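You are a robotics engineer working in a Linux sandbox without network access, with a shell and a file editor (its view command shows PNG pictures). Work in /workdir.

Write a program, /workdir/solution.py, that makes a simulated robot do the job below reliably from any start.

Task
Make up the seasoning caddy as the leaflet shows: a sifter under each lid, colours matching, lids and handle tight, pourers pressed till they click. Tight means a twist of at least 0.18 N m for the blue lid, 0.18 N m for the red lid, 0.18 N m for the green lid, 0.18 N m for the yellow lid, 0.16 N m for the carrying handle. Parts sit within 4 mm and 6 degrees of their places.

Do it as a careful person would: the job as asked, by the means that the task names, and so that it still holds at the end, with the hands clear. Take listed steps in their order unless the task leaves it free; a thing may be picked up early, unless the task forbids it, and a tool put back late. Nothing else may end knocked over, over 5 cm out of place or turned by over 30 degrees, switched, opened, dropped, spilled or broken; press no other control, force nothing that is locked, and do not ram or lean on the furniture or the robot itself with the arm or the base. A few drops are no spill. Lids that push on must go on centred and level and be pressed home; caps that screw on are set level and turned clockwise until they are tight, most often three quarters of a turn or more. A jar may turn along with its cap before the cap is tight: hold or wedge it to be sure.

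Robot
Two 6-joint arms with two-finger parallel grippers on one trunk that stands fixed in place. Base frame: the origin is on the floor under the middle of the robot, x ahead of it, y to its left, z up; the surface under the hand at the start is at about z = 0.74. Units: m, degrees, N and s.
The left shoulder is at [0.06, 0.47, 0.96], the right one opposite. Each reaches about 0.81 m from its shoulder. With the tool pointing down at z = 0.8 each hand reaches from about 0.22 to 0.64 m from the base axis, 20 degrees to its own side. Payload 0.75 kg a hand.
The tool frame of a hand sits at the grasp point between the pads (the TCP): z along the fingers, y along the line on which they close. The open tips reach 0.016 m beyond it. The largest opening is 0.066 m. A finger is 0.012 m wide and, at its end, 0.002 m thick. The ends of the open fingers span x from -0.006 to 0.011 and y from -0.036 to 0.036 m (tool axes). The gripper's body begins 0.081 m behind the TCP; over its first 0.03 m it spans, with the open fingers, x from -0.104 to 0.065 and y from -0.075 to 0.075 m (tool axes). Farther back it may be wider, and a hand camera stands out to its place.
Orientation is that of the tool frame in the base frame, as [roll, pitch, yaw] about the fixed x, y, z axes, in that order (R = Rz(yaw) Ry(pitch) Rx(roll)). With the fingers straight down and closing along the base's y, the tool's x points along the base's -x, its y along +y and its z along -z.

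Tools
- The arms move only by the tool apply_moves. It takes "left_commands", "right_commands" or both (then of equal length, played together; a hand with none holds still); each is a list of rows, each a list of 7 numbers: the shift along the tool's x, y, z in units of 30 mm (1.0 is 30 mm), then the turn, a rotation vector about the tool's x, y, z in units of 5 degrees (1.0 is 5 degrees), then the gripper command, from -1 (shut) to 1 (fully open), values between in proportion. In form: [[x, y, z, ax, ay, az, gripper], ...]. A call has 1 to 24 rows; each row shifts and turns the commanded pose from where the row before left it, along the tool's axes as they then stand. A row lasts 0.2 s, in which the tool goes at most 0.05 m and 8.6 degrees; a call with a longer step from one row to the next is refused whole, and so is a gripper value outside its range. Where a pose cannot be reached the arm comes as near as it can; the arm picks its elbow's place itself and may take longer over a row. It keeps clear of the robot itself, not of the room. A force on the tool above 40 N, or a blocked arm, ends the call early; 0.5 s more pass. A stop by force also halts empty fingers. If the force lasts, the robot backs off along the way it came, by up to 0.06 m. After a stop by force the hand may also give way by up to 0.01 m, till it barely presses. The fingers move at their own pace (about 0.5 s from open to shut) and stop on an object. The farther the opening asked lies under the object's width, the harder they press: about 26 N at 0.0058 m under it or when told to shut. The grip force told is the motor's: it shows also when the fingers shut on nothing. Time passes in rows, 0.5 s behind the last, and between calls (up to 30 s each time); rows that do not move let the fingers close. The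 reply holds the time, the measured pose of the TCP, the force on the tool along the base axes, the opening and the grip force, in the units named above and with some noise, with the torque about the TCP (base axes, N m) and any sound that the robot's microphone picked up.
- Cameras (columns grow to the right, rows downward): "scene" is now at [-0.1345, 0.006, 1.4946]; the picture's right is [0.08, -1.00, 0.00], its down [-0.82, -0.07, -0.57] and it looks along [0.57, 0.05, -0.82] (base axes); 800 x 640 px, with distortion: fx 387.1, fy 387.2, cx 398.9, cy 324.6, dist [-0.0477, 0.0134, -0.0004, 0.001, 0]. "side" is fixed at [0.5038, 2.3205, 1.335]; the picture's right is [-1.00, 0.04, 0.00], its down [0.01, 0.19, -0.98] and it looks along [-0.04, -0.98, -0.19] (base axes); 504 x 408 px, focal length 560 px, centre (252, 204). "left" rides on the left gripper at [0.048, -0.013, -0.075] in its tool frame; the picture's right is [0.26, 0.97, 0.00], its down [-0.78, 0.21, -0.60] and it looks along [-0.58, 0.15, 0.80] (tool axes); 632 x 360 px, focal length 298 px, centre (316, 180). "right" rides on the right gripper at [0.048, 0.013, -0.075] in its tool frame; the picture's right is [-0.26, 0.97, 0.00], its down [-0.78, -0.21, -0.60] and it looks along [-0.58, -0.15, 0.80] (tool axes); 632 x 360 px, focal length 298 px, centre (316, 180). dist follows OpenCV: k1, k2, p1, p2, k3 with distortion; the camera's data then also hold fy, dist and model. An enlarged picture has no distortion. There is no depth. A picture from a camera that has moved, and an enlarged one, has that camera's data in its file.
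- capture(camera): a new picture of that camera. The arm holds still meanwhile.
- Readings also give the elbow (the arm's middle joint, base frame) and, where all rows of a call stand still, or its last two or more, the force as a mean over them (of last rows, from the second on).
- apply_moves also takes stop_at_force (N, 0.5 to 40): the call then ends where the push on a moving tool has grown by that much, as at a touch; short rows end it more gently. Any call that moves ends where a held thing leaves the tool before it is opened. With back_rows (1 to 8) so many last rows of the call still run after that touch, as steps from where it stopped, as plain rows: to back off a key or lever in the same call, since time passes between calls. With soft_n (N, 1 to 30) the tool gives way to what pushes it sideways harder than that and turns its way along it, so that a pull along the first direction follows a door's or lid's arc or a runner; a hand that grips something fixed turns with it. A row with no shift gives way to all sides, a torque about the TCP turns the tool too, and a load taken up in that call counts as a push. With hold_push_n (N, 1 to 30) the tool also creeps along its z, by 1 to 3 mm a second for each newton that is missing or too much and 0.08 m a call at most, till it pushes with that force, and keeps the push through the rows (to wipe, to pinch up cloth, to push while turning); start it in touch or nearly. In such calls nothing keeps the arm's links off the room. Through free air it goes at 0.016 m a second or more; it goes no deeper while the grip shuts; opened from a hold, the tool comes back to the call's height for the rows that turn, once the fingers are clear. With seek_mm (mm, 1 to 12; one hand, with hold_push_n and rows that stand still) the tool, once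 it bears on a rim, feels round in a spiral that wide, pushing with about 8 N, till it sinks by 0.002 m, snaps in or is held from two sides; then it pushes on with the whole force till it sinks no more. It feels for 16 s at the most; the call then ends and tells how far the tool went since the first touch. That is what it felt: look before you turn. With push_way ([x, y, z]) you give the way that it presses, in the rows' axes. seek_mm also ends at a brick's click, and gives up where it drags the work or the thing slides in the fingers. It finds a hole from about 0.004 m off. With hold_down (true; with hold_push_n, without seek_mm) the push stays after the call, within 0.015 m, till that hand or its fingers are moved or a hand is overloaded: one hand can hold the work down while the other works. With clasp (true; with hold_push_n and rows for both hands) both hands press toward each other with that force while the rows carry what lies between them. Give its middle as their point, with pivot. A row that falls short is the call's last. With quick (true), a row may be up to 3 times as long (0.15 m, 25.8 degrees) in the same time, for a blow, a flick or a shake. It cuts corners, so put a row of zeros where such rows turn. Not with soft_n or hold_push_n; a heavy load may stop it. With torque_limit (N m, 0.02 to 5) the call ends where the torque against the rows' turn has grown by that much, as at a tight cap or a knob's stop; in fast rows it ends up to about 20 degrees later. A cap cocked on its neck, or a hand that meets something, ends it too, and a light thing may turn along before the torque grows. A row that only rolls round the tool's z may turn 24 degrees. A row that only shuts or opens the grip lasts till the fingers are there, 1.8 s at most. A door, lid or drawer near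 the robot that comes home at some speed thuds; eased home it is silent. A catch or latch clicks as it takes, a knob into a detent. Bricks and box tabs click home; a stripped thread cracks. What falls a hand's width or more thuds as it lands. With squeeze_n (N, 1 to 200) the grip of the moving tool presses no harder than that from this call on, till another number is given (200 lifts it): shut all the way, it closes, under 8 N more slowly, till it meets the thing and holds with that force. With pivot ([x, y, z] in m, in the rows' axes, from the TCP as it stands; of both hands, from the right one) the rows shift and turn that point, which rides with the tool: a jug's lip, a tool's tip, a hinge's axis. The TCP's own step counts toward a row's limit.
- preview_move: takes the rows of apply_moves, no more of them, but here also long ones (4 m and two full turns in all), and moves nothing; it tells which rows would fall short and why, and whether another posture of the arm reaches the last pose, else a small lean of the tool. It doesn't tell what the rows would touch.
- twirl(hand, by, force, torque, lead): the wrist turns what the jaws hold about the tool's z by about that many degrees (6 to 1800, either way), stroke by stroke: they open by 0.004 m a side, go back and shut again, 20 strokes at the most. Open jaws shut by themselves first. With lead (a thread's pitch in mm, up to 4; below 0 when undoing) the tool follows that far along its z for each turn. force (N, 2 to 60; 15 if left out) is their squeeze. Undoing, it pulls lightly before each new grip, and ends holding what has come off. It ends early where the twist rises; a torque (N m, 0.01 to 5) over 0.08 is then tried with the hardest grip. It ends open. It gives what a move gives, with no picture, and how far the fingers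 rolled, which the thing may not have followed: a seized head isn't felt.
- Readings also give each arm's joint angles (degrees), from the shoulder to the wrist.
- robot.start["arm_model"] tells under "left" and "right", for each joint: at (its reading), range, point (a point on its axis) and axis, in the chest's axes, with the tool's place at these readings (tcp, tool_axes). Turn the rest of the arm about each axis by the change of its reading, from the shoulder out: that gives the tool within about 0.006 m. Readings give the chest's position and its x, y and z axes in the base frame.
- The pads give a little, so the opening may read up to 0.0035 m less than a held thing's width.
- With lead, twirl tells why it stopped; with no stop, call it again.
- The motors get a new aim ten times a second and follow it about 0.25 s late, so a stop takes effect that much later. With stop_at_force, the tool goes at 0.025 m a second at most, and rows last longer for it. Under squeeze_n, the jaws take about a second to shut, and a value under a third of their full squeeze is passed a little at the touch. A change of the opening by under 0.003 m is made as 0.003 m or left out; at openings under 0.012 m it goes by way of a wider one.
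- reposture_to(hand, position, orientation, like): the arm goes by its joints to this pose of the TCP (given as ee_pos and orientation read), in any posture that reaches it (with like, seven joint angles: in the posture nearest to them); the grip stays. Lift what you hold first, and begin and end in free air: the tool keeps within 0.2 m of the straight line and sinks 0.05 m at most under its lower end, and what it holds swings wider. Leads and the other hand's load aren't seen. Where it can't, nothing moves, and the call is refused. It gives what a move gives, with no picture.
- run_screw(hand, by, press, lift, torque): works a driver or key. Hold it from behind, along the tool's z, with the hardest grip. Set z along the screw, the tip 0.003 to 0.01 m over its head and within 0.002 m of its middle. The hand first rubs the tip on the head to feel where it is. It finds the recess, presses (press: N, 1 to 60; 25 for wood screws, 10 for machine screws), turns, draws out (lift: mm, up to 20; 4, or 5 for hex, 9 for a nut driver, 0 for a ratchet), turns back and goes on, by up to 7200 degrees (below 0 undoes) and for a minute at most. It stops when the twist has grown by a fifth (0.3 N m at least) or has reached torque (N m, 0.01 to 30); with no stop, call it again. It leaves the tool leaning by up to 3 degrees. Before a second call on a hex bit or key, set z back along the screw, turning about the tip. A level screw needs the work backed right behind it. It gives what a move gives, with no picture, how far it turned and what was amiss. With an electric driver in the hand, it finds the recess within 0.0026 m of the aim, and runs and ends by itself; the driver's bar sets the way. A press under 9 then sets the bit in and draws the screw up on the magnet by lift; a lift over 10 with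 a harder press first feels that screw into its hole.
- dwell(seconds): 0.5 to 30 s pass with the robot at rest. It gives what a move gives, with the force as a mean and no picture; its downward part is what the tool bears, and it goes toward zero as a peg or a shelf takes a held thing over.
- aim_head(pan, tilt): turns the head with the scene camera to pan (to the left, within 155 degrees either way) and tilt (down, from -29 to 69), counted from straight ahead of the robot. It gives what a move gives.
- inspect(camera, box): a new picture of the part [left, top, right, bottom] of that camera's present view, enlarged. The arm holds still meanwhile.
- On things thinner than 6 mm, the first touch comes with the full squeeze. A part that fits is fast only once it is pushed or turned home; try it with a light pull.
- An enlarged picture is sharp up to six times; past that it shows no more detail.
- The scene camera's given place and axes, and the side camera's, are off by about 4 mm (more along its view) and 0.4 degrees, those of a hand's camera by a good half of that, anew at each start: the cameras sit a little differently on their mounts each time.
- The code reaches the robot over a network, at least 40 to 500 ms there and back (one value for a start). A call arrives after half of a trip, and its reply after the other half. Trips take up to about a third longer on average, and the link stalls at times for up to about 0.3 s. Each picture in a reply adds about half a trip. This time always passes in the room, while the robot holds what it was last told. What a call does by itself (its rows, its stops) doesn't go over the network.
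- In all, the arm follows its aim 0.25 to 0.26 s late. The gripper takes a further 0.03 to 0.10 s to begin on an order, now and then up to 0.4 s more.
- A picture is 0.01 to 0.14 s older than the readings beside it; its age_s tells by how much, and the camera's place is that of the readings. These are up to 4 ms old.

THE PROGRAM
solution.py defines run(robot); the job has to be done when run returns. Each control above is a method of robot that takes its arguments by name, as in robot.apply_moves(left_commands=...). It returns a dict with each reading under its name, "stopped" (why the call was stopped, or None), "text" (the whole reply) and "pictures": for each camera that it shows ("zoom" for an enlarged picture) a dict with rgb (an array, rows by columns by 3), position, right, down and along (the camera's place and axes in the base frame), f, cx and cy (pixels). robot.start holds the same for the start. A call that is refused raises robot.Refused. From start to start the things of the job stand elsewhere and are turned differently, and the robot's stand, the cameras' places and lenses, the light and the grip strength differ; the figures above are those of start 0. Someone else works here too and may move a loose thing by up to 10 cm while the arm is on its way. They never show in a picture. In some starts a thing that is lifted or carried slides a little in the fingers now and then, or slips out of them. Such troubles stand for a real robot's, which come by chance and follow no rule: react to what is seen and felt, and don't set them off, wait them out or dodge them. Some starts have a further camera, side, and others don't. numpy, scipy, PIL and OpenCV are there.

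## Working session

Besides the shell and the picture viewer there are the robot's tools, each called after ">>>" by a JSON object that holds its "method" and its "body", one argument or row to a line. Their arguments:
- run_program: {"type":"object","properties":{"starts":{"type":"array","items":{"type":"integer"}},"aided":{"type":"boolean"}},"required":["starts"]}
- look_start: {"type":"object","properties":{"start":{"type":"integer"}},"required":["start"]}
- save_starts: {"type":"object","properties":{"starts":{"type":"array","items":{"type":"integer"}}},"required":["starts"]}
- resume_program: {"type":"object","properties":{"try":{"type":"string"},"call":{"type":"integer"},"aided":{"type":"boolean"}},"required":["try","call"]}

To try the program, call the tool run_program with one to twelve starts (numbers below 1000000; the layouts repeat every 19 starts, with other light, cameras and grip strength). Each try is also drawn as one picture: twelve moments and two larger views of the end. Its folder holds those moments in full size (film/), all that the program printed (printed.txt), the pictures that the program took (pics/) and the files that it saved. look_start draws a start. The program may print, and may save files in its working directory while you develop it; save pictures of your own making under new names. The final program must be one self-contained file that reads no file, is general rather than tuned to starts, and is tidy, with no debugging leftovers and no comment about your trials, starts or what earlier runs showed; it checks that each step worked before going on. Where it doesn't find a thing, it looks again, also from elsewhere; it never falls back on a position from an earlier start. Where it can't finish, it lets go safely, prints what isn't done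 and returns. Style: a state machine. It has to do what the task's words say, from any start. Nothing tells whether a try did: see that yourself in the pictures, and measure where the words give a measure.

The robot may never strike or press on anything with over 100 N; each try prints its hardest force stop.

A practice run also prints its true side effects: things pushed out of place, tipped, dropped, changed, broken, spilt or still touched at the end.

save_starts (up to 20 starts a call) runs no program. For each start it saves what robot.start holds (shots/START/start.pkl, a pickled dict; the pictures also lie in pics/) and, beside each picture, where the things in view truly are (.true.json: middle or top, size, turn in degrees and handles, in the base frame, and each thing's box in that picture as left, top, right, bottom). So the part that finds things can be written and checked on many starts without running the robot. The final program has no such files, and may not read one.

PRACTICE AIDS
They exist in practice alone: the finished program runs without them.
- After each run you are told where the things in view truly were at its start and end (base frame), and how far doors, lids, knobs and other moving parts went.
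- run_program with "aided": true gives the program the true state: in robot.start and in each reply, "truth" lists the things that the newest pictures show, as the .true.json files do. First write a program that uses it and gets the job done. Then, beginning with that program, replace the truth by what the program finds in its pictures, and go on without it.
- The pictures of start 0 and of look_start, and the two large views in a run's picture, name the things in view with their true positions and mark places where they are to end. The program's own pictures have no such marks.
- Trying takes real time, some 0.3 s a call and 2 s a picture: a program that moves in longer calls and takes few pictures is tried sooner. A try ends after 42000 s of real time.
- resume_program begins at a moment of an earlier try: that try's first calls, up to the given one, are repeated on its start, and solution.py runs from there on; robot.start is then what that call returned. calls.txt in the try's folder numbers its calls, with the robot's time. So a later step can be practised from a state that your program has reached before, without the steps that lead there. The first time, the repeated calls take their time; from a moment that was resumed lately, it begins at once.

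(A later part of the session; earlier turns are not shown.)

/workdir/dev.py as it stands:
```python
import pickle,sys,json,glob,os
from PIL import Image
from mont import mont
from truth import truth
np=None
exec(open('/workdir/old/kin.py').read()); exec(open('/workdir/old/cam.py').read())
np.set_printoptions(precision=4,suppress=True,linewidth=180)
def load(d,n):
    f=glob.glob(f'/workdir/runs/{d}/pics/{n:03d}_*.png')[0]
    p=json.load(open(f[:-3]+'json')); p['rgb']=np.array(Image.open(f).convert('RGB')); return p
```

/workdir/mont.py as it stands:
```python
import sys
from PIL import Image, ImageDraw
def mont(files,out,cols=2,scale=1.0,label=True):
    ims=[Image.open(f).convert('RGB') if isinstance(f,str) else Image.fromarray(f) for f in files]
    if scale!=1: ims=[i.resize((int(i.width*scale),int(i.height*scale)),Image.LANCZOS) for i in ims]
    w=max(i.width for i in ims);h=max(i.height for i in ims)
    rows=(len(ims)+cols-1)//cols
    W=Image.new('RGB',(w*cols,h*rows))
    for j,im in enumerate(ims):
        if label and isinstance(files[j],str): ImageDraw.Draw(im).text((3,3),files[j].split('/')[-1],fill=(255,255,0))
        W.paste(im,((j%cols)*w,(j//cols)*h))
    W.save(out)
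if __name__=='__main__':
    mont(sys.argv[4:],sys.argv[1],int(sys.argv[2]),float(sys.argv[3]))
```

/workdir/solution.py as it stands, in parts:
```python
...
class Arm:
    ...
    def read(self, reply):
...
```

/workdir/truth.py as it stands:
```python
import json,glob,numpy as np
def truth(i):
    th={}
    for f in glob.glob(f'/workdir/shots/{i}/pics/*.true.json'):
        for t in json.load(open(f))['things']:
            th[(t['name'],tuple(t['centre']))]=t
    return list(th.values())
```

```bash
cd /workdir && cat build.py && cat exp/dev.py && cat exp/full.py && cat res.sh lg.sh && python3 build.py exp/dev.py exp/full.py && python3 -c "import ast;ast.parse(open('solution.py').read())" && wc solution.py
```

```text
import sys,glob
src=''.join(open(f).read() for f in sorted(glob.glob('/workdir/src/*.py')))
for f in sys.argv[1:]: src+='\n\n'+open(f).read()
open('/workdir/solution.py','w').write(src.rstrip()+'\n')
compile(src,'solution.py','exec')
import pickle, time, sys, types, os, glob
from PIL import Image
np.set_printoptions(precision=2,suppress=True,linewidth=200)
class Proxy:
    def __init__(s,robot): s.attach(robot); s.n=0; s.start=dict(robot.start); s.t=0
    def attach(s,robot): s.__dict__['robot']=robot; s.Refused=robot.Refused
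    def __getstate__(s): return dict(n=s.n,t=s.t,start={k:v for k,v in s.start.items() if k!='pictures'})
    def __setstate__(s,d): s.__dict__.update(d)
    def __getattr__(s,name):
        f=getattr(s.__dict__['robot'],name)
        def call(**k):
            s.n+=1; r=f(**k); s.last=r; s.t=r.get('t',s.t)
            odd=[l for l in r['text'].split('\n') if l and not l.startswith(('left','right','t:','chest','head','truth','mean','stops so far'))] if name in('apply_moves','dwell') else []
            if odd: log('TEXT',str(odd)[:300])
            return r
        return call
def _register():
    m=types.ModuleType(__name__); m.__dict__.update(globals()); sys.modules[__name__]=m
_LOG=open('dev.log','a') if 'runs' in os.getcwd() else sys.stdout
JOB=[None]
def log(*a): print('[%d %.0fs]'%(JOB[0].robot.n,JOB[0].robot.t) if JOB[0] else '',*a,file=_LOG,flush=True)
def checkpoint(job,name=''):
    _register(); keep=[h.sightings for h in job.hands]
    for h in job.hands: h.sightings=[]
    wide=job.eye.wide; job.eye.wide=copy.copy(wide or job); job.eye.wide.rgb=job.eye.wide.hidden=job.eye.wide.raw=None; pickle.dump(job,open(f'ck_{job.robot.n}.pkl','wb')); job.eye.wide=wide; log('checkpoint',name,'%dMB'%(__import__('resource').getrusage(0).ru_maxrss//1024))
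    for h,k in zip(job.hands,keep): h.sightings=k
def restore(robot,run,n):
    _register(); job=pickle.load(open(glob.glob(f'/workdir/runs/{run}*/ck_{n}.pkl')[0],'rb')); job.robot.attach(robot); JOB[0]=job
    return job
def dump(name,obj):
    _register(); pickle.dump(obj,open(name+'.pkl','wb'))
def truth_now(job,*names):
    T=job.robot.capture(camera='scene').get('truth') or []
    for t in T:
        if any(n in t['name'] for n in names): log('   truth',t['name'],t['centre'],t['yaw'],t['tilt'])
def shot(tag,v,*parts):
    im=np.ascontiguousarray(np.clip(v.rgb*(1-.35*v.hidden[...,None]),0,255).astype(np.uint8))
    for p in parts:
        for g in p.edges(v.p):
            for u in v.project(g[0]):
                if np.all(np.abs(u)<5000): cv2.circle(im,(int(round(u[0])),int(round(u[1]))),1,(255,0,255),-1)
    cv2.putText(im,'%d %s'%(JOB[0].robot.n,tag),(5,20),0,.6,(255,255,0),2)
    Image.fromarray(im).save('v_%04d_%s.jpg'%(JOB[0].robot.n,tag),quality=88)
def keep(tag,v,**k):
    v2=copy.copy(v); gain=v.rgb.reshape(-1,3).sum(0)/v.raw.reshape(-1,3).sum(0); v2.rgb=None; v2.hidden=np.packbits(v.hidden>0); v2.raw=cv2.imencode('.png',v.raw)[1]
    dump('k_%04d_%s'%(JOB[0].robot.n,tag),dict(view=v2,gain=gain,**k))
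def _wrap(owner,name,after):
    if 'runs' not in os.getcwd(): return
    f=owner[name] if isinstance(owner,dict) else getattr(owner,name)
    def g(*a,**k):
        before=after(None,*a,pre=True)
        try: r=f(*a,**k)
        except Trouble as e: after(e,*a,pre=before); raise
        after(r,*a,pre=before); return r
    g.__name__=name
    if isinstance(owner,dict): owner[name]=g
    else: setattr(owner,name,g)
NAMES={'jar':dict(blue='salt',red='chilli',green='pepper',yellow='cumin'),'cruet':dict(black='soy',orange='vinegar')}
def true_off(part):
    T=JOB[0].robot.last.get('truth') or []
    T=[t for t in T if part.kind in t['name'] and norm(t['centre']-part.middle)<.04]
    if not T: return ''
    t=min(T,key=lambda t:norm(t['centre']-part.middle)); return 'TRUE-est %s tilt %s/%.0f'%(np.round((t['centre']-part.middle)*1e3,1),t['tilt'],np.arccos(part.axis[2])/DEG)+(' %s %s'%(t.get('size'),t.get('foot_top_z')) if part.kind=='handle' else '')
def _see_load(r,h,v,pre):
    if pre is True:
        if 'runs' in os.getcwd(): keep('load',v,held=h.held,pose=h.pose(),grasp=h.grasp,width=h.width)
        return h.held
    log('  load',h.held,'shift',(h.held.p-pre.p)*1e3,'axis',(h.held.axis-pre.axis)/DEG,'clar %.2f'%h.carried().clarity(v),'w %.1f'%(h.width*1e3),'ang %.0f'%(h.grasp.angle/DEG),true_off(h.carried()),'' if r is True else r); shot('load',v,h.carried())
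def _refind(r,w,v,part,reach,pre):
    if pre is True: return 0
    if v.size[0]==632:
        log('  refind',part,*((((r.middle-part.middle)*1e3),'turn %.0f'%(angle_between(r.axis,part.axis)/DEG),'plain %.2f'%r.plainness(v.without(w.before(r,v.p))),true_off(r)) if r else ('NONE',))); shot('refind',v,r or part)
    elif r is None: log('  scene lost',part,part.p)
def _follow(r,w,v,*a,pre):
    if pre is True: return w.caddy
    d=(w.caddy.state-pre.state)*[1e3,1e3,1/DEG]
    if not r or np.abs(d).max()>1 or v.size[0]!=632: log('  caddy','hand' if v.size[0]==632 else 'scene',r,d,w.caddy.state*[1e3,1e3,1/DEG])
    if not r: shot('nocaddy',v.without([*w.parts(),*(a[0] if a else [])]),w.caddy)
LASTVIEW=[None]
_look0=Hand.look
def _look(h): LASTVIEW[0]=_look0(h); return LASTVIEW[0]
Hand.look=_look
def _seated(r,job,st,pre):
    if pre is True: return 0
    part=job.target(); v=LASTVIEW[0]; ok=isinstance(r,Part)
    log('  seated',part,st.hand.name[0]+'%.0f'%(st.grasp.angle/DEG),*(((r.p-part.p)*1e3,r.axis[:2]/DEG,'plain %.2f'%r.plainness(v.without(job.world.before(r,v.p))),true_off(r)) if ok else (r,))); shot('seated',v,r if ok else part)
def _move(r,h,p,*a,pre):
    if pre is True: return 0
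    if VERBOSE: log('    move',h.name,'err',(h.pose()[0]-p)*1e3,'F',h.force,('foot z %.1f'%((h.carried().p[2]-TOP+WELL_DEPTH)*1e3)) if h.held else '')
VERBOSE=True
_wrap(Hand,'see_load',_see_load); _wrap(globals(),'refind',_refind); _wrap(globals(),'follow_caddy',_follow); _wrap(Job,'see_seated',_seated); _wrap(Hand,'move',_move)
def _work(r,job,h,pre):
    site=job.steps[0][1]; st=job.world.stack(site)
    if pre is True: return st[0].into(job.world.caddy.p,job.world.caddy.R).p if st else 0
    T=job.robot.last.get('truth') or []; w=job.world; load=h.held and h.carried()
    near=lambda p:[np.array(t['centre']) for t in T if p.kind in t['name'] and norm(t['centre']-p.middle)<.03]
    msg='stack moved %s'%np.round((st[0].into(w.caddy.p,w.caddy.R).p-pre)[:2]*1e3,1) if st else ''
    cad=[t for t in T if 'caddy' in t['name'] and 'handle' not in t['name']]
    if load and near(load):
        if st and near(st[0]): base=near(st[0])[0]-st[0].middle
        elif cad and not st:
            yaw=w.caddy.yaw+wrap(2*(cad[0]['yaw']*DEG-w.caddy.yaw))/2; base=Caddy(*cad[0]['centre'][:2],yaw).site(site)-w.caddy.site(site)
        else: base=None
        if base is not None:
            e=(near(load)[0]-load.middle-base)*1e3; R=h.pose()[1]; y=unit(R[:,1]*[1,1,0]); msg+=' REL %s %s %.1f %.1f'%(load.kind,h.name[0],e@np.cross(y,UP),e@y)
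    if msg: log('     ',msg)
_wrap(Job,'see_work',_work)
def drive(job,state,until=lambda job,state:False):
    while state and not until(job,state):
        name=state.__name__
        if name in('fetch','place','screw','press','tighten','recover','finish','relay','search'): checkpoint(job,name+' '+job.doing())
        t0=time.process_time()
        try: state=state()
        except (Trouble,job.robot.Refused) as trouble:
            log('TROUBLE',name,job.doing(),trouble); print(f'{job.doing()}: {trouble}'); job.failures[len(job.steps)]+=1; state=job.recover
    return state
def begin(robot):
    job=Job(Proxy(robot)); JOB[0]=job; return job
def only(job,*keys): job.steps=[(p,s) for p,s in ASSEMBLY if (p.kind,s) in keys or p.kind in keys]
_follow0=Arm.follow
def _follow_logged(self,qs,force=(0,0,0),torque=(0,0,0),free=True,**k):
    q0,aim0,play=self.q.copy(),self.aim.copy(),self.play.copy()
    r=_follow0(self,qs,force,torque,free,**k)
    if 'runs' in os.getcwd():
        with open('follow.pkl','ab') as f: pickle.dump(dict(n=self.robot.n,hand=self.name,q0=q0,aim0=aim0,play=play,qs=np.array(qs),q=self.q,aim=self.aim,free=free,force=force,held=self.held and self.held.kind,F=self.force,T=self.torque,stop=r),f)
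    return r
Arm.follow=_follow_logged
VERBOSE=False
_turn0=Job.turn
def _turn(self,run,cap,push,feel):
    log('  turn',run[0].hand.name,'tilt %.0f'%(run[0].grasp.angle/DEG),'x%d'%len(run),'open %.0f'%(run[0].opening*1e3),'to go %.1f'%(self.to_go(cap)*1e3),push)
    return _turn0(self,run,cap,push,feel)
Job.turn=_turn
_ease0=Hand.ease
def _ease(h):
    log('    ease Fz',h.force[2],'twists',np.array(TW)); TW.clear(); _ease0(h)
Hand.ease=_ease
def run(robot):
    job=begin(robot); drive(job,job.set_up)
TW=[]; _twist0=Hand.twist
def _twist(h): TW.append(_twist0(h)); return TW[-1]
Hand.twist=_twist
#!/bin/bash
# res.sh RUN CALL STATE : build a solution that resumes
cat > exp/resume.py <<F
VERBOSE=${4:-False}
def run(robot):
    job=restore(robot,'$1',$2); drive(job,job.$3)
F
python3 build.py exp/dev.py exp/full.py exp/resume.py
#!/bin/bash
# lg.sh RUN FROM TO : dev log between calls
awk -v a=${2:-0} -v b=${3:-99999} '{n=substr($1,2)+0} n>=a && n<=b' runs/$1*/dev.log | grep -v 'move ' | cut -c1-${4:-170}
  2627  15465 126636 solution.py
```

>>> {"method": "run_program", "body": {
  "starts": [63,65,55,82,84,93],
  "aided": true
}}

```text
start 63: the program ran to its end; ended at 2344 s after 1087 calls; force stops 0; side effects: caddy pourer0 on the floor; picture: runs/052_start63/film.png
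truly, at the start (base frame, m): bamboo caddy middle [0.492, 0.094, 0.761], turned 162.0 degrees; salt jar middle [0.513, 0.316, 0.779], turned 66.0 degrees; sifter middle [0.379, -0.238, 0.745], turned -170.0 degrees; chilli jar middle [0.425, 0.489, 0.779], turned -117.0 degrees; sifter middle [0.473, -0.258, 0.749], turned 56.0 degrees; pepper jar middle [0.448, 0.39, 0.779], turned -90.0 degrees; sifter middle [0.443, -0.323, 0.749], turned -108.0 degrees; cumin jar middle [0.533, 0.449, 0.779], turned -15.0 degrees; sifter middle [0.615, -0.271, 0.749], turned -148.0 degrees; soy cruet middle [0.606, 0.367, 0.796], turned 56.0 degrees; vinegar cruet middle [0.602, 0.465, 0.796], turned 67.0 degrees; toothpick holder middle [0.608, 0.299, 0.774], turned 58.0 degrees; blue lid middle [0.538, -0.165, 0.755], turned -90.0 degrees; red lid middle [0.45, -0.188, 0.755], turned 22.0 degrees; green lid middle [0.538, -0.335, 0.755], turned -90.0 degrees; yellow lid middle [0.538, -0.25, 0.755], turned -90.0 degrees
truly, at the end (base frame, m): bamboo caddy middle [0.426, 0.087, 0.761], turned -3.0 degrees; salt jar middle [0.317, 0.056, 0.787], turned 96.0 degrees; sifter middle [0.532, 0.045, 0.821], turned -53.0 degrees; chilli jar middle [0.387, 0.052, 0.787], turned -119.0 degrees; sifter middle [0.318, 0.056, 0.821], turned 160.0 degrees; pepper jar middle [0.46, 0.046, 0.787], turned -157.0 degrees; sifter middle [0.432, 0.291, 0.749], turned -104.0 degrees; cumin jar middle [0.533, 0.044, 0.787], turned 17.0 degrees; sifter middle [0.411, -0.244, 0.754], turned -22.0 degrees; soy cruet middle [0.321, 0.131, 0.804], turned 20.0 degrees; vinegar cruet middle [0.535, 0.12, 0.804], turned 27.0 degrees; toothpick holder middle [0.608, 0.299, 0.774], turned 58.0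 degrees; blue lid middle [0.317, 0.056, 0.818], turned -2.0 degrees; red lid middle [0.387, 0.052, 0.818], turned -124.0 degrees; green lid middle [0.46, 0.046, 0.818], turned 100.0 degrees; yellow lid middle [0.533, 0.044, 0.818], turned 21.0 degrees
blue jar: done
red jar: done
green jar: done
yellow jar: done
sifter on the blue jar: done
sifter on the red jar: done
sifter on the green jar: done
sifter on the yellow jar: done
blue lid: done
red lid: it does not sit in its seat
red lid: done
green lid: it does not sit in its seat
green lid: no free way for the left hand
green lid: no hand can bring it
green lid: done
yellow lid: done
black cruet: done
orange cruet: done
black pourer: the left hand's fingers stopped at 0.0 mm, not 26.0
black pourer: no hand can bring it
black pourer: no hand can bring it
black pourer: no hand can bring it
black pourer: no hand can bring it
black pourer: no hand can bring it
Not done: black pourer, orange pourer, holder, handle

start 65: the program ran to its end; ended at 2044 s after 1132 calls; force stops 0; side effects: none; picture: runs/052_start65/film.png
truly, at the start (base frame, m): bamboo caddy middle [0.424, -0.03, 0.761], turned -107.0 degrees; salt jar middle [0.4, 0.19, 0.779], turned -7.0 degrees; sifter middle [0.348, -0.251, 0.749], turned -90.0 degrees; chilli jar middle [0.273, 0.366, 0.775], turned -6.0 degrees; sifter middle [0.498, -0.357, 0.749], turned -2.0 degrees; pepper jar middle [0.364, 0.299, 0.779], turned -36.0 degrees; sifter middle [0.337, -0.317, 0.749], turned 134.0 degrees; cumin jar middle [0.436, 0.393, 0.779], turned 39.0 degrees; sifter middle [0.348, -0.449, 0.749], turned -90.0 degrees; soy cruet middle [0.522, 0.25, 0.796], turned 52.0 degrees; vinegar cruet middle [0.528, 0.375, 0.796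], turned -90.0 degrees; toothpick holder middle [0.598, 0.374, 0.77], turned -165.0 degrees; blue lid middle [0.469, -0.271, 0.755], turned 62.0 degrees; red lid middle [0.523, -0.435, 0.755], turned -90.0 degrees; green lid middle [0.455, -0.445, 0.755], turned -79.0 degrees; yellow lid middle [0.407, -0.355, 0.755], turned -150.0 degrees
truly, at the end (base frame, m): bamboo caddy middle [0.389, 0.047, 0.761], turned -7.0 degrees; salt jar middle [0.278, 0.023, 0.787], turned 77.0 degrees; sifter middle [0.421, 0.003, 0.821], turned -15.0 degrees; chilli jar middle [0.35, 0.013, 0.787], turned 151.0 degrees; sifter middle [0.278, 0.023, 0.821], turned 121.0 degrees; pepper jar middle [0.42, 0.003, 0.787], turned 1.0 degrees; sifter middle [0.35, 0.013, 0.821], turned -70.0 degrees; cumin jar middle [0.493, -0.003, 0.787], turned 48.0 degrees; sifter middle [0.492, -0.004, 0.821], turned -68.0 degrees; soy cruet middle [0.287, 0.097, 0.804], turned 22.0 degrees; vinegar cruet middle [0.502, 0.071, 0.804], turned -120.0 degrees; toothpick holder middle [0.444, 0.08, 0.782], turned 155.0 degrees; blue lid middle [0.278, 0.023, 0.818], turned -118.0 degrees; red lid middle [0.35, 0.013, 0.818], turned 47.0 degrees; green lid middle [0.42, 0.003, 0.818], turned 20.0 degrees; yellow lid middle [0.493, -0.003, 0.818], turned -53.0 degrees
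blue jar: done
red jar: done
green jar: done
yellow jar: done
sifter on the blue jar: done
sifter on the red jar: done
sifter on the green jar: done
sifter on the yellow jar: done
blue lid: it does not sit in its seat
blue lid: done
red lid: done
green lid: done
yellow lid: done
black cruet: done
orange cruet: done
black pourer: done
orange pourer: done
holder: done
handle: done
The caddy is made up.

start 55: the program ran to its end; ended at 2023 s after 1104 calls; force stops 0; side effects: none; picture: runs/052_start55/film.png
truly, at the start (base frame, m): bamboo caddy middle [0.457, -0.03, 0.761], turned -89.0 degrees; salt jar middle [0.483, 0.201, 0.779], turned -85.0 degrees; sifter middle [0.398, -0.251, 0.749], turned -90.0 degrees; chilli jar middle [0.394, 0.374, 0.779], turned 176.0 degrees; sifter middle [0.417, -0.311, 0.749], turned -75.0 degrees; pepper jar middle [0.385, 0.277, 0.779], turned -85.0 degrees; sifter middle [0.398, -0.383, 0.749], turned -90.0 degrees; cumin jar middle [0.467, 0.37, 0.779], turned -85.0 degrees; sifter middle [0.398, -0.449, 0.749], turned -90.0 degrees; soy cruet middle [0.543, 0.295, 0.796], turned -99.0 degrees; vinegar cruet middle [0.556, 0.379, 0.796], turned -85.0 degrees; toothpick holder middle [0.572, 0.209, 0.774], turned -85.0 degrees; blue lid middle [0.499, -0.251, 0.755], turned 121.0 degrees; red lid middle [0.601, -0.412, 0.755], turned -141.0 degrees; green lid middle [0.523, -0.447, 0.755], turned 2.0 degrees; yellow lid middle [0.488, -0.35, 0.755], turned -90.0 degrees
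truly, at the end (base frame, m): bamboo caddy middle [0.39, 0.044, 0.761], turned -5.0 degrees; salt jar middle [0.281, 0.015, 0.787], turned -18.0 degrees; chilli jar middle [0.353, 0.01, 0.787], turned -85.0 degrees; pepper jar middle [0.422, 0.002, 0.787], turned 21.0 degrees; cumin jar middle [0.495, -0.003, 0.787], turned -90.0 degrees; soy cruet middle [0.286, 0.09, 0.804], turned -139.0 degrees; vinegar cruet middle [0.5, 0.072, 0.804], turned -114.0 degrees; toothpick holder middle [0.444, 0.08, 0.782], turned -104.0 degrees; blue lid middle [0.281, 0.015, 0.818], turned -164.0 degrees; red lid middle [0.353, 0.01, 0.818], turned 67.0 degrees; green lid middle [0.422, 0.002, 0.818], turned 118.0 degrees; yellow lid middle [0.495, -0.003, 0.818], turned -54.0 degrees; black pourer middle [0.286, 0.09, 0.867], turned 80.0 degrees; orange pourer middle [0.5, 0.072, 0.867], turned -134.0 degrees; carrying handle middle [0.381, 0.075, 0.841], turned -81.0 degrees
blue jar: done
red jar: done
green jar: done
yellow jar: done
sifter on the blue jar: done
sifter on the red jar: done
sifter on the green jar: done
sifter on the yellow jar: done
blue lid: done
red lid: done
green lid: done
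yellow lid: done
black cruet: done
orange cruet: done
black pourer: done
orange pourer: done
holder: done
handle: done
The caddy is made up.

start 82: the program ran to its end; ended at 1911 s after 1098 calls; force stops 0; side effects: none; picture: runs/052_start82/film.png
truly, at the start (base frame, m): bamboo caddy middle [0.492, 0.094, 0.761], turned 162.0 degrees; salt jar middle [0.513, 0.316, 0.779], turned 66.0 degrees; sifter middle [0.379, -0.238, 0.745], turned -170.0 degrees; chilli jar middle [0.425, 0.489, 0.779], turned -117.0 degrees; sifter middle [0.473, -0.258, 0.749], turned 56.0 degrees; pepper jar middle [0.448, 0.39, 0.779], turned -90.0 degrees; sifter middle [0.443, -0.323, 0.749], turned -108.0 degrees; cumin jar middle [0.533, 0.449, 0.779], turned -15.0 degrees; sifter middle [0.615, -0.271, 0.749], turned -148.0 degrees; soy cruet middle [0.606, 0.367, 0.796], turned 56.0 degrees; vinegar cruet middle [0.602, 0.465, 0.796], turned 67.0 degrees; toothpick holder middle [0.608, 0.299, 0.774], turned 58.0 degrees; blue lid middle [0.538, -0.165, 0.755], turned -90.0 degrees; red lid middle [0.45, -0.188, 0.755], turned 22.0 degrees; green lid middle [0.538, -0.335, 0.755], turned -90.0 degrees; yellow lid middle [0.538, -0.25, 0.755], turned -90.0 degrees
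truly, at the end (base frame, m): bamboo caddy middle [0.426, 0.074, 0.761], turned -2.0 degrees; salt jar middle [0.318, 0.039, 0.787], turned 93.0 degrees; chilli jar middle [0.39, 0.036, 0.787], turned -90.0 degrees; pepper jar middle [0.462, 0.035, 0.787], turned -9.0 degrees; cumin jar middle [0.534, 0.034, 0.787], turned 148.0 degrees; soy cruet middle [0.32, 0.115, 0.804], turned 16.0 degrees; vinegar cruet middle [0.534, 0.11, 0.804], turned 28.0 degrees; toothpick holder middle [0.477, 0.113, 0.782], turned 38.0 degrees; blue lid middle [0.318, 0.039, 0.818], turned -1.0 degrees; red lid middle [0.39, 0.036, 0.818], turned 121.0 degrees; green lid middle [0.462, 0.035, 0.818], turned 45.0 degrees; yellow lid middle [0.534, 0.034, 0.818], turned 151.0 degrees; black pourer middle [0.32, 0.115, 0.867], turned 52.0 degrees; orange pourer middle [0.534, 0.11, 0.867], turned -138.0 degrees; carrying handle middle [0.415, 0.105, 0.841], turned -100.0 degrees
blue jar: done
red jar: done
green jar: done
yellow jar: done
sifter on the blue jar: done
sifter on the red jar: done
sifter on the green jar: done
sifter on the yellow jar: done
blue lid: done
red lid: done
green lid: done
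yellow lid: done
black cruet: done
orange cruet: done
black pourer: done
orange pourer: done
holder: done
handle: done
The caddy is made up.

start 84: the program ran to its end; ended at 2728 s after 1164 calls; force stops 0; side effects: none; picture: runs/052_start84/film.png
truly, at the start (base frame, m): bamboo caddy middle [0.424, -0.03, 0.761], turned -107.0 degrees; salt jar middle [0.4, 0.19, 0.779], turned -7.0 degrees; sifter middle [0.348, -0.251, 0.749], turned -90.0 degrees; chilli jar middle [0.273, 0.366, 0.775], turned -6.0 degrees; sifter middle [0.498, -0.357, 0.749], turned -2.0 degrees; pepper jar middle [0.364, 0.299, 0.779], turned -36.0 degrees; sifter middle [0.337, -0.317, 0.749], turned 134.0 degrees; cumin jar middle [0.436, 0.393, 0.779], turned 39.0 degrees; sifter middle [0.348, -0.449, 0.749], turned -90.0 degrees; soy cruet middle [0.522, 0.25, 0.796], turned 52.0 degrees; vinegar cruet middle [0.528, 0.375, 0.796], turned -90.0 degrees; toothpick holder middle [0.598, 0.374, 0.77], turned -165.0 degrees; blue lid middle [0.469, -0.271, 0.755], turned 62.0 degrees; red lid middle [0.523, -0.435, 0.755], turned -90.0 degrees; green lid middle [0.455, -0.445, 0.755], turned -79.0 degrees; yellow lid middle [0.407, -0.355, 0.755], turned -150.0 degrees
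truly, at the end (base frame, m): bamboo caddy middle [0.383, 0.058, 0.761], turned -7.0 degrees; salt jar middle [0.272, 0.035, 0.787], turned 70.0 degrees; chilli jar middle [0.343, 0.026, 0.787], turned 77.0 degrees; pepper jar middle [0.414, 0.014, 0.787], turned -1.0 degrees; cumin jar middle [0.486, 0.006, 0.787], turned 159.0 degrees; soy cruet middle [0.28, 0.109, 0.804], turned 22.0 degrees; vinegar cruet middle [0.493, 0.081, 0.804], turned -120.0 degrees; toothpick holder middle [0.437, 0.09, 0.782], turned 155.0 degrees; blue lid middle [0.272, 0.035, 0.818], turned 170.0 degrees; red lid middle [0.343, 0.026, 0.818], turned 68.0 degrees; green lid middle [0.414, 0.014, 0.818], turned 94.0 degrees; yellow lid middle [0.486, 0.006, 0.818], turned 7.0 degrees; black pourer middle [0.28, 0.109, 0.867], turned 167.0 degrees; orange pourer middle [0.493, 0.081, 0.867], turned -141.0 degrees; carrying handle middle [0.313, 0.074, 0.814], turned -135.0 degrees
blue jar: done
red jar: the left hand was stopped: stopped in row 2 (left hand): the held thing left the tool; the commanded pose is now the measured one
red jar: done
green jar: done
yellow jar: done
sifter on the blue jar: done
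sifter on the red jar: done
sifter on the green jar: done
sifter on the yellow jar: done
blue lid: done
red lid: it does not sit in its seat
red lid: done
green lid: done
yellow lid: done
black cruet: done
orange cruet: done
black pourer: done
orange pourer: done
holder: done
handle: it does not sit in its seat
handle: the left hand's fingers stopped at 2.8 mm, not 14.0
handle: it is nowhere to be seen
handle: no free way for the left hand
handle: the left camera does not see it where it was
handle: the right camera does not see it where it was
Not done: handle

start 93: the program ran to its end; ended at 714 s after 337 calls; force stops 0; side effects: none; picture: runs/052_start93/film.png
truly, at the start (base frame, m): bamboo caddy middle [0.457, -0.03, 0.761], turned -89.0 degrees; salt jar middle [0.483, 0.201, 0.779], turned -85.0 degrees; sifter middle [0.398, -0.251, 0.749], turned -90.0 degrees; chilli jar middle [0.394, 0.374, 0.779], turned 176.0 degrees; sifter middle [0.417, -0.311, 0.749], turned -75.0 degrees; pepper jar middle [0.385, 0.277, 0.779], turned -85.0 degrees; sifter middle [0.398, -0.383, 0.749], turned -90.0 degrees; cumin jar middle [0.467, 0.37, 0.779], turned -85.0 degrees; sifter middle [0.398, -0.449, 0.749], turned -90.0 degrees; soy cruet middle [0.543, 0.295, 0.796], turned -99.0 degrees; vinegar cruet middle [0.556, 0.379, 0.796], turned -85.0 degrees; toothpick holder middle [0.572, 0.209, 0.774], turned -85.0 degrees; blue lid middle [0.499, -0.251, 0.755], turned 121.0 degrees; red lid middle [0.601, -0.412, 0.755], turned -141.0 degrees; green lid middle [0.523, -0.447, 0.755], turned 2.0 degrees; yellow lid middle [0.488, -0.35, 0.755], turned -90.0 degrees
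truly, at the end (base frame, m): 
blue jar: done
red jar: done
green jar: done
yellow jar: done
sifter on the blue jar: done
sifter on the red jar: the right hand was stopped: stopped in row 17 (right hand): the held thing left the tool; the commanded pose is now the measured one
sifter on the red jar: it does not sit in its seat
sifter on the red jar: the right camera does not see it where it was
sifter on the red jar: done
sifter on the green jar: done
sifter on the yellow jar: no hand can bring it
sifter on the yellow jar: no hand can bring it
sifter on the yellow jar: no hand can bring it
sifter on the yellow jar: no hand can bring it
sifter on the yellow jar: no hand can bring it
sifter on the yellow jar: no hand can bring it
Not done: sifter on the yellow jar, blue lid, red lid, green lid, yellow lid, black cruet, orange cruet, black pourer, orange pourer, holder, handle
```

```bash
cd /workdir && grep TROUBLE runs/052_*/dev.log | cut -c1-200
```

```text
runs/052_start63/dev.log:[398 774s] TROUBLE check red lid it does not sit in its seat
runs/052_start63/dev.log:[603 1218s] TROUBLE check green lid it does not sit in its seat
runs/052_start63/dev.log:[622 1292s] TROUBLE relay green lid no free way for the left hand
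runs/052_start63/dev.log:[639 1337s] TROUBLE relay green lid no hand can bring it
runs/052_start63/dev.log:[1018 2063s] TROUBLE fetch black pourer the left hand's fingers stopped at 0.0 mm, not 26.0
runs/052_start63/dev.log:[1063 2296s] TROUBLE relay black pourer no hand can bring it
runs/052_start63/dev.log:[1073 2319s] TROUBLE relay black pourer no hand can bring it
runs/052_start63/dev.log:[1077 2325s] TROUBLE relay black pourer no hand can bring it
runs/052_start63/dev.log:[1081 2331s] TROUBLE relay black pourer no hand can bring it
runs/052_start63/dev.log:[1085 2337s] TROUBLE relay black pourer no hand can bring it
runs/052_start65/dev.log:[323 590s] TROUBLE check blue lid it does not sit in its seat
runs/052_start84/dev.log:[107 251s] TROUBLE fetch red jar the left hand was stopped: stopped in row 2 (left hand): the held thing left the tool; the commanded pose is now the measured one
runs/052_start84/dev.log:[437 938s] TROUBLE check red lid it does not sit in its seat
runs/052_start84/dev.log:[987 2087s] TROUBLE check handle it does not sit in its seat
runs/052_start84/dev.log:[1034 2254s] TROUBLE relay handle the left hand's fingers stopped at 2.8 mm, not 14.0
runs/052_start84/dev.log:[1083 2441s] TROUBLE search handle it is nowhere to be seen
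runs/052_start84/dev.log:[1104 2538s] TROUBLE relay handle no free way for the left hand
runs/052_start84/dev.log:[1117 2573s] TROUBLE relay handle the left camera does not see it where it was
runs/052_start84/dev.log:[1156 2708s] TROUBLE relay handle the right camera does not see it where it was
runs/052_start93/dev.log:[207 436s] TROUBLE place sifter on the red jar the right hand was stopped: stopped in row 17 (right hand): the held thing left the tool; the commanded pose is now the measured
runs/052_start93/dev.log:[228 487s] TROUBLE check sifter on the red jar it does not sit in its seat
runs/052_start93/dev.log:[242 523s] TROUBLE fetch sifter on the red jar the right camera does not see it where it was
runs/052_start93/dev.log:[310 681s] TROUBLE relay sifter on the yellow jar no hand can bring it
runs/052_start93/dev.log:[319 694s] TROUBLE relay sifter on the yellow jar no hand can bring it
runs/052_start93/dev.log:[323 698s] TROUBLE relay sifter on the yellow jar no hand can bring it
runs/052_start93/dev.log:[327 702s] TROUBLE relay sifter on the yellow jar no hand can bring it
runs/052_start93/dev.log:[331 706s] TROUBLE relay sifter on the yellow jar no hand can bring it
runs/052_start93/dev.log:[335 710s] TROUBLE relay sifter on the yellow jar no hand can bring it
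```

```bash
cd /workdir && ./lg.sh 052_start63 380 420 190; echo; ./lg.sh 052_start63 585 660 190; echo ; ./lg.sh 052_start65 305 345 190; echo; ./lg.sh 052_start84 420 460 190
```

```text
[381 741s]   load red lid shift [ 0.32 -0.25  0.1 ] axis [ 1.2  0.1 -0.2] clar 0.71 w 45.6 ang 10 TRUE-est [  0.9 -10.2   0.1] tilt 1/1 True
[381 741s]       stack moved [1.4 0.9] REL lid r 0.3 0.3
[383 742s]   load red lid shift [-0.12 -0.01  0.17] axis [ 0.24  0.19 -0.04] clar 0.71 w 45.6 ang 10 TRUE-est [  1.3 -10.7   0.4] tilt 1/1 True
[383 742s]       stack moved [-0.4  0.1] REL lid r -0.1 -0.4
[386 746s]   load red lid shift [ 1.59 -0.17 -0.69] axis [-7.95  0.48  1.78] clar 0.67 w 45.6 ang 10 TRUE-est [  0.8 -10.3   0.8] tilt 9/8 False
[390 752s]   seated red lid r10 None
[396 770s]   seated red lid l0 None
[398 774s]   seated red lid l30 None
[398 774s] TROUBLE check red lid it does not sit in its seat
[398 774s] checkpoint recover red lid 223MB
[399 776s]     ease Fz 2.2 twists []
[409 788s]   caddy scene True [-0.57 -0.35 -0.01] [426.47  90.06   0.73]

[585 1182s]   load green lid shift [ 0.11  0.11 -0.19] axis [-0.34  0.14  0.2 ] clar 0.72 w 45.6 ang 30 TRUE-est [  0.9 -10.6  -0.1] tilt 1/1 True
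[585 1182s]       stack moved [-0.1  0. ] REL lid r 0.6 -0.4
[590 1188s]   load green lid shift [ 0.12 -0.01  0.02] axis [-1.1  -0.26  0.68] clar 0.71 w 45.6 ang 30 TRUE-est [  0.8 -11.6   0.3] tilt 1/1 True
[594 1192s]   seated green lid r30 None
[600 1211s]   seated green lid l10 None
[603 1218s]   seated green lid l0 None
[603 1218s] TROUBLE check green lid it does not sit in its seat
[603 1218s] checkpoint recover green lid 223MB
[604 1220s]     ease Fz 0.5 twists []
[613 1231s]   caddy scene True [ 0.17 -0.08  0.12] [425.2   97.49  -2.88]
[613 1231s] checkpoint fetch green lid 223MB
[613 1231s] checkpoint search green lid 223MB
[616 1231s]   caddy scene True [-0. -0. -0.] [425.2   97.48  -2.88]
[616 1231s] checkpoint fetch green lid 227MB
[616 1231s] checkpoint relay green lid 227MB
[619 1271s]   refind green lid [ 3.49  1.22 -3.  ] turn 179 plain 0.72 TRUE-est [  0.9 -12.2  -0.6] tilt 180/0
[619 1271s] checkpoint fetch green lid 227MB
[619 1271s] checkpoint relay green lid 227MB
[622 1292s]   refind green lid [-0.91 -0.43 -0.08] turn 179 plain 0.78 TRUE-est [  1.8 -11.8  -0.5] tilt 180/179
[622 1292s] TROUBLE relay green lid no free way for the left hand
[622 1292s] checkpoint recover green lid 227MB
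[623 1296s]     ease Fz 3.6 twists []
[633 1309s]   caddy scene True [0.   0.01 0.  ] [425.2   97.49  -2.88]
[633 1309s] checkpoint fetch green lid 227MB
[633 1309s] checkpoint search green lid 227MB
[639 1337s] checkpoint fetch green lid 227MB
[639 1337s] checkpoint relay green lid 227MB
[639 1337s] TROUBLE relay green lid no hand can bring it
[639 1337s] checkpoint recover green lid 227MB
[643 1339s]   caddy scene True [-0.   -0.01 -0.  ] [425.2   97.48  -2.88]
[643 1339s] checkpoint fetch green lid 227MB
[643 1339s] checkpoint relay green lid 227MB
[646 1363s]   refind green lid [ 0.4  -0.35  0.28] turn 2 plain 0.86 TRUE-est [  1.1 -11.2  -0.4] tilt 180/180

[305 550s]     ease Fz 12.1 twists []
[307 551s]   load blue lid shift [0.78 0.17 0.22] axis [-1.    0.34 -0.01] clar 0.66 w 45.2 ang 0 TRUE-est [4.1 6.9 1. ] tilt 9/1 True
[311 555s]   seated blue lid r0 [ 1.46 -3.16  5.46] [-0.1  -0.83] plain 0.63 TRUE-est [2.7 6.4 0.2] tilt 22/1
[317 573s]   seated blue lid l0 [ 2.04 -1.31  3.9 ] [-0.46 -0.29] plain 0.56 TRUE-est [2.  4.2 1.8] tilt 22/1
[323 590s]   seated blue lid r30 [ 0.67 -3.23  5.52] [ 0.22 -1.18] plain 0.49 TRUE-est [3.3 6.6 0.2] tilt 22/1
[323 590s] TROUBLE check blue lid it does not sit in its seat
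[323 590s] checkpoint recover blue lid 215MB
[324 592s]     ease Fz 1.5 twists []
[333 604s]   caddy scene True [0.01 0.19 0.01] [387.41  39.18 353.12]
[333 604s] checkpoint fetch blue lid 215MB
[336 618s]   refind blue lid [ 0.58 -0.78 -0.  ] turn 0 plain 0.61 TRUE-est [2.8 6.2 0.2] tilt 22/1
[341 628s] checkpoint place blue lid 215MB
[343 629s]   load blue lid shift [-1.37  0.31 -0.86] axis [13.05  0.82  1.53] clar 0.75 w 45.9 ang 0 TRUE-est [ 3.4  7.5 -0.6] tilt 20/13 False
[343 629s]       stack moved [0. 0.] REL lid r 1.1 1.3
[345 632s]   load blue lid shift [-0.25 -0.06 -0.27] axis [0.89 0.56 0.23] clar 0.75 w 45.9 ang 0 TRUE-est [ 2.5  6.8 -1.7] tilt 7/1 True
[345 632s]       stack moved [-0.  0.] REL lid r 0.8 0.8

[421 893s]   load red lid shift [4.47 1.03 0.85] axis [0.32 0.27 0.01] clar 0.46 w 45.4 ang 0 TRUE-est [-0.6  3.5  1.5] tilt 26/1 False
[425 898s]   seated red lid r0 [1.3  0.57 3.15] [-0.2   0.04] plain 0.48 TRUE-est [-1.4  1.5  2.5] tilt 25/0
[431 918s]   seated red lid l0 [0.84 4.52 4.53] [-0.55  0.64] plain 0.62 TRUE-est [-1.1 -2.3  1.2] tilt 25/1
[437 938s]   seated red lid r0 [-3.81  0.55  6.75] [-0.81 -0.43] plain 0.52 TRUE-est [ 3.8  2.1 -1. ] tilt 25/1
[437 938s] TROUBLE check red lid it does not sit in its seat
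[437 938s] checkpoint recover red lid 215MB
[438 939s]     ease Fz -0.6 twists []
[447 954s]   caddy scene True [-0.07  0.1  -0.15] [381.49  56.84 352.38]
[447 954s] checkpoint fetch red lid 215MB
[450 968s]   refind red lid [ 1.    2.5  -0.09] turn 0 plain 0.64 TRUE-est [ 0.1 -3.9 -1. ] tilt 25/1
[455 978s] checkpoint place red lid 215MB
[457 980s]   load red lid shift [-2.95  0.59 -0.07] axis [14.32 -0.8   1.82] clar 0.73 w 46.5 ang 0 TRUE-est [ 0.3 -2.9 -0.9] tilt 25/14 False
[457 980s]       stack moved [0. 0.] REL lid l 0.2 -0.2
[459 983s]   load red lid shift [ 0.01  0.09 -0.17] axis [ 1.05 -0.24  0.28] clar 0.71 w 46.5 ang 0 TRUE-est [-0.  -3.1 -1.2] tilt 11/1 True
[459 983s]       stack moved [0. 0.] REL lid l -0.4 -1.1
```

```bash
cd /workdir && cat dv.py | head -80; ./lg.sh 052_start63 360 392 190;  ./lg.sh 052_start63 570 590 190; ./lg.sh 052_start65 290 307 190; ./lg.sh 052_start84 400 421 190
```

```text
import pickle,sys,json,glob,os,time
from PIL import Image
from mont import mont
from truth import truth
for _f in sorted(glob.glob('/workdir/src/*.py')): exec(compile(open(_f).read(),_f,'exec'))
np.set_printoptions(precision=4,suppress=True,linewidth=180)
def load(d,n):
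    f=glob.glob(f'/workdir/runs/{d}/pics/{n:03d}_*.png')[0]
    p=json.load(open(f[:-3]+'json')); p['rgb']=np.array(Image.open(f).convert('RGB')); return p
class Fake:
    def __init__(s,start): s.start=start
def start(i): return pickle.load(open(f'/workdir/shots/{i}/start.pkl','rb'))
def dots(im,px,col=(255,0,255),r=0):
    for u in np.asarray(px).reshape(-1,2):
        if np.all(np.abs(u)<5000): cv2.circle(im,(int(round(u[0])),int(round(u[1]))),r,col,-1)
    return im

import types
def unpickle(path):
    m=types.ModuleType('<run_path>'); g=dict(globals())
    for f in ('exp/dev.py',): exec(open('/workdir/'+f).read(),g)
    m.__dict__.update(g); sys.modules['<run_path>']=m
    return pickle.load(open(glob.glob('/workdir/runs/'+path)[0],'rb'))
def sheet(ims,out='tmp/a.png',cols=3):
    h=max(i.shape[0] for i in ims); w=max(i.shape[1] for i in ims)
    ims=[np.pad(np.clip(i,0,255).astype(np.uint8),((0,h-i.shape[0]),(0,w-i.shape[1]),(0,0))) for i in ims]
    ims=ims+[ims[0]*0]*(-len(ims)%cols)
    Image.fromarray(np.vstack([np.hstack(ims[k:k+cols]) for k in range(0,len(ims),cols)])).save(out)
def img(v,k=1): return np.ascontiguousarray(np.clip(v.rgb*k,0,255).astype(np.uint8))
def plane(v,o,u,w,ur,wr,mm=4,k=1,grid=10):
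    """resample view on the plane o+a*u+b*w (mm ranges), with a grid"""
    a=np.arange(ur[0],ur[1],1/mm); b=np.arange(wr[1],wr[0],-1/mm)
    P=o+(a[None,:,None]*u+b[:,None,None]*w)*1e-3
    im=np.ascontiguousarray(np.clip(sample(v.rgb,v.project(P))*k,0,255).astype(np.uint8))
    for x in range(-300,300,grid):
        for y in range(-300,300,grid):
            c=(int(round((x-ur[0])*mm)),int(round((wr[1]-y)*mm))); cv2.circle(im,c,2 if x==0 or y==0 else 1,(255,0,255) if (x%50 and y%50) else (0,255,255),-1)
    return im
def overlay(v,part,half=None,size=360,reach=3):
    c=v.project(part.at(part.height/2)); half=half or int(v.scale(part.p)*max(.045,part.height*.62)); k=size/(2*half)
    M=np.array([[k,0,size/2-k*c[0]],[0,k,size/2-k*c[1]]]); im=cv2.warpAffine(img(v),M,(size,size),flags=cv2.INTER_CUBIC)
    T=lambda px: px*k+M[:,2]
    for g in part.edges(v.p): dots(im,T(v.project(g[0])),(0,255,255),1)
    dots(im,T(part.trace(v,reach)[1]),(255,0,255),1)
    return im
def survey(i): return pickle.load(open(glob.glob(f'/workdir/runs/02[67]_start{19+i}/log.pkl')[0],'rb'))
def views_of(i,true=False):
    """survey views of layout i, corrected on the caddy"""
    L=survey(i); pic=L['scene']
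    v=View(pic,gain=ROOM_GREY/np.median(pic['rgb'].reshape(-1,3),0))
    cad,sc=search_caddy(v,np.array([.47,.07]),0.25,np.arange(0,360,3)*DEG); gain=BAMBOO/cad.colour(v)
    z=View(L['middle'],gain=gain); cad,sh=fit_board(z,cad,(0.008,0.006,0.004,0.002))
    if true:
        t=[t for t in L['truth'] if 'caddy' in t['name']][0]; z0=z; c2=Caddy(*t['centre'][:2],cad.yaw)
        z2,e,sh2=register(z.moved(np.r_[0,0,0,c2.p-cad.p],cad.p),c2); cad=c2
    else: z2,e,sh2=register(z,cad)
    out={}
    for k in ('scene','left','middle','right'):
        out[k]=w=View(L[k],gain=gain); w.p=z2.p; w.R=z2.R
    return out,cad,L['truth'],sh2
def world_of(i):
    d=pickle.load(open('/workdir/tmp/worlds.pkl','rb'))[i]
    w=World(Caddy(*d['caddy'])); w.trays={k:Tray(*s) for k,s in d['trays'].items()}; w.leaflet=Leaflet(*d['leaflet']); w.edge=TableEdge(*d['edge'])
    w.loose=[Part(*p) for p in d['loose']]
    return w,[Hand(Fake(start(i)),n) for n in ('left','right')]
def plot(w,path=(),size=1.6):
    r=Relief(w); im=np.uint8(np.clip((r.grown[0]-.735)*2500,0,255))[:420,150:750][::-1,::-1]
    im=np.ascontiguousarray(cv2.cvtColor(im,cv2.COLOR_GRAY2RGB))
    T=lambda p: np.int32(np.stack([599-((p[...,1]+.9)/.002-150),419-p[...,0]/.002],-1))
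    cv2.polylines(im,[T(np.array([w.edge.at(0,-.6),w.edge.at(0,.6)]))],False,(0,0,255),1)
    for k,c in enumerate(path):
        if k%4==0 or k==len(path)-1: cv2.polylines(im,[T(np.array([c.at(x,y) for x,y in((.15,.075),(-.15,.075),(-.15,-.075),(.15,-.075))]))],True,(255,0,0) if k==len(path)-1 else (0,160,0),1)
    if path: dots(im,T(np.array([path[-1].site(n) for n in SPICES])),(255,255,0),3)
    return im[:340]
def follows(run):
    f=open(glob.glob(f'/workdir/runs/{run}*/follow.pkl')[0],'rb'); L=[]
    while True:
        try: L.append(pickle.load(f))
        except EOFError: return L
def hand_view(run,ck,hand,png):
[366 712s]   seated blue lid r64 [ 1.68  0.48 -5.87] [-0.01 -0.6 ] plain 0.92 TRUE-est [ 0.6 -9.1  0.6] tilt 0/1
[371 722s]   caddy scene True [-0.23  0.03  0.21] [426.47  90.06   0.73]
[371 722s] checkpoint fetch red lid 223MB
[374 731s]   refind red lid [ 0.42 -0.29 -0.21] turn 0 plain 0.75 TRUE-est [ -0.5 -10.9  -0.3] tilt 0/0
[379 737s] checkpoint place red lid 223MB
[381 741s]   load red lid shift [ 0.32 -0.25  0.1 ] axis [ 1.2  0.1 -0.2] clar 0.71 w 45.6 ang 10 TRUE-est [  0.9 -10.2   0.1] tilt 1/1 True
[381 741s]       stack moved [1.4 0.9] REL lid r 0.3 0.3
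[383 742s]   load red lid shift [-0.12 -0.01  0.17] axis [ 0.24  0.19 -0.04] clar 0.71 w 45.6 ang 10 TRUE-est [  1.3 -10.7   0.4] tilt 1/1 True
[383 742s]       stack moved [-0.4  0.1] REL lid r -0.1 -0.4
[386 746s]   load red lid shift [ 1.59 -0.17 -0.69] axis [-7.95  0.48  1.78] clar 0.67 w 45.6 ang 10 TRUE-est [  0.8 -10.3   0.8] tilt 9/8 False
[390 752s]   seated red lid r10 None
[572 1161s]   caddy scene True [-0.64  0.23 -0.14] [425.2   97.48  -2.88]
[572 1161s] checkpoint fetch green lid 223MB
[574 1168s]   refind green lid [ 0.6  -0.97 -0.26] turn 0 plain 0.82 TRUE-est [ -1.3 -11.   -0.4] tilt 0/0
[581 1176s] checkpoint place green lid 223MB
[583 1180s]   load green lid shift [-0.12 -0.21 -0.49] axis [-0.32 -0.71  0.19] clar 0.69 w 45.6 ang 30 TRUE-est [  0.  -10.8   0.1] tilt 0/1 True
[583 1180s]       stack moved [0.6 0. ] REL lid r 0.4 0.4
[585 1182s]   load green lid shift [ 0.11  0.11 -0.19] axis [-0.34  0.14  0.2 ] clar 0.72 w 45.6 ang 30 TRUE-est [  0.9 -10.6  -0.1] tilt 1/1 True
[585 1182s]       stack moved [-0.1  0. ] REL lid r 0.6 -0.4
[590 1188s]   load green lid shift [ 0.12 -0.01  0.02] axis [-1.1  -0.26  0.68] clar 0.71 w 45.6 ang 30 TRUE-est [  0.8 -11.6   0.3] tilt 1/1 True
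[291 523s]   caddy scene True [ 0.37 -0.37 -0.01] [387.34  39.08 353.16]
[291 523s] checkpoint fetch blue lid 215MB
[293 534s]   refind blue lid [ 0.42 -0.03  0.05] turn 0 plain 0.75 TRUE-est [ 2.2  5.3 -0.6] tilt 0/0
[298 540s] checkpoint place blue lid 215MB
[300 545s]   load blue lid shift [-0.01  0.34  0.6 ] axis [-0.24 -0.02  0.  ] clar 0.70 w 45.2 ang 0 TRUE-est [2.7 6.3 0.6] tilt 0/0 True
[300 545s]       stack moved [0. 0.] REL lid r 0.1 0.7
[302 546s]   load blue lid shift [-0.08  0.04 -0.15] axis [1.52 0.16 0.01] clar 0.69 w 45.2 ang 0 TRUE-est [ 3.5  6.6 -0.1] tilt 1/2 True
[302 546s]       stack moved [ 0. -0.] REL lid r 0.3 -0.1
[305 550s]     ease Fz 12.1 twists []
[307 551s]   load blue lid shift [0.78 0.17 0.22] axis [-1.    0.34 -0.01] clar 0.66 w 45.2 ang 0 TRUE-est [4.1 6.9 1. ] tilt 9/1 True
[404 861s]   caddy scene True [ 0.35  0.52 -0.24] [381.48  56.84 352.37]
[404 861s] checkpoint fetch red lid 215MB
[406 871s]   refind red lid [-0.17 -0.28  0.07] turn 0 plain 0.71 TRUE-est [-2.8 -2.7 -0.5] tilt 0/0
[411 878s] checkpoint place red lid 215MB
[413 884s]   load red lid shift [-0.24 -0.06  0.25] axis [0.67 0.67 0.01] clar 0.68 w 45.6 ang 0 TRUE-est [ 0.1 -1.4  0.3] tilt 1/1 True
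[413 884s]       stack moved [0. 0.] REL lid r 1.9 1.1
[415 886s]   load red lid shift [ 0.04 -0.02  0.02] axis [-0.03  0.08  0.  ] clar 0.63 w 45.6 ang 0 TRUE-est [ 0.3 -0.8  0.2] tilt 1/0 True
[415 886s]       stack moved [-0. -0.] REL lid r 2.4 0.8
[419 892s]     ease Fz 15.8 twists []
[421 893s]   load red lid shift [4.47 1.03 0.85] axis [0.32 0.27 0.01] clar 0.46 w 45.4 ang 0 TRUE-est [-0.6  3.5  1.5] tilt 26/1 False
```

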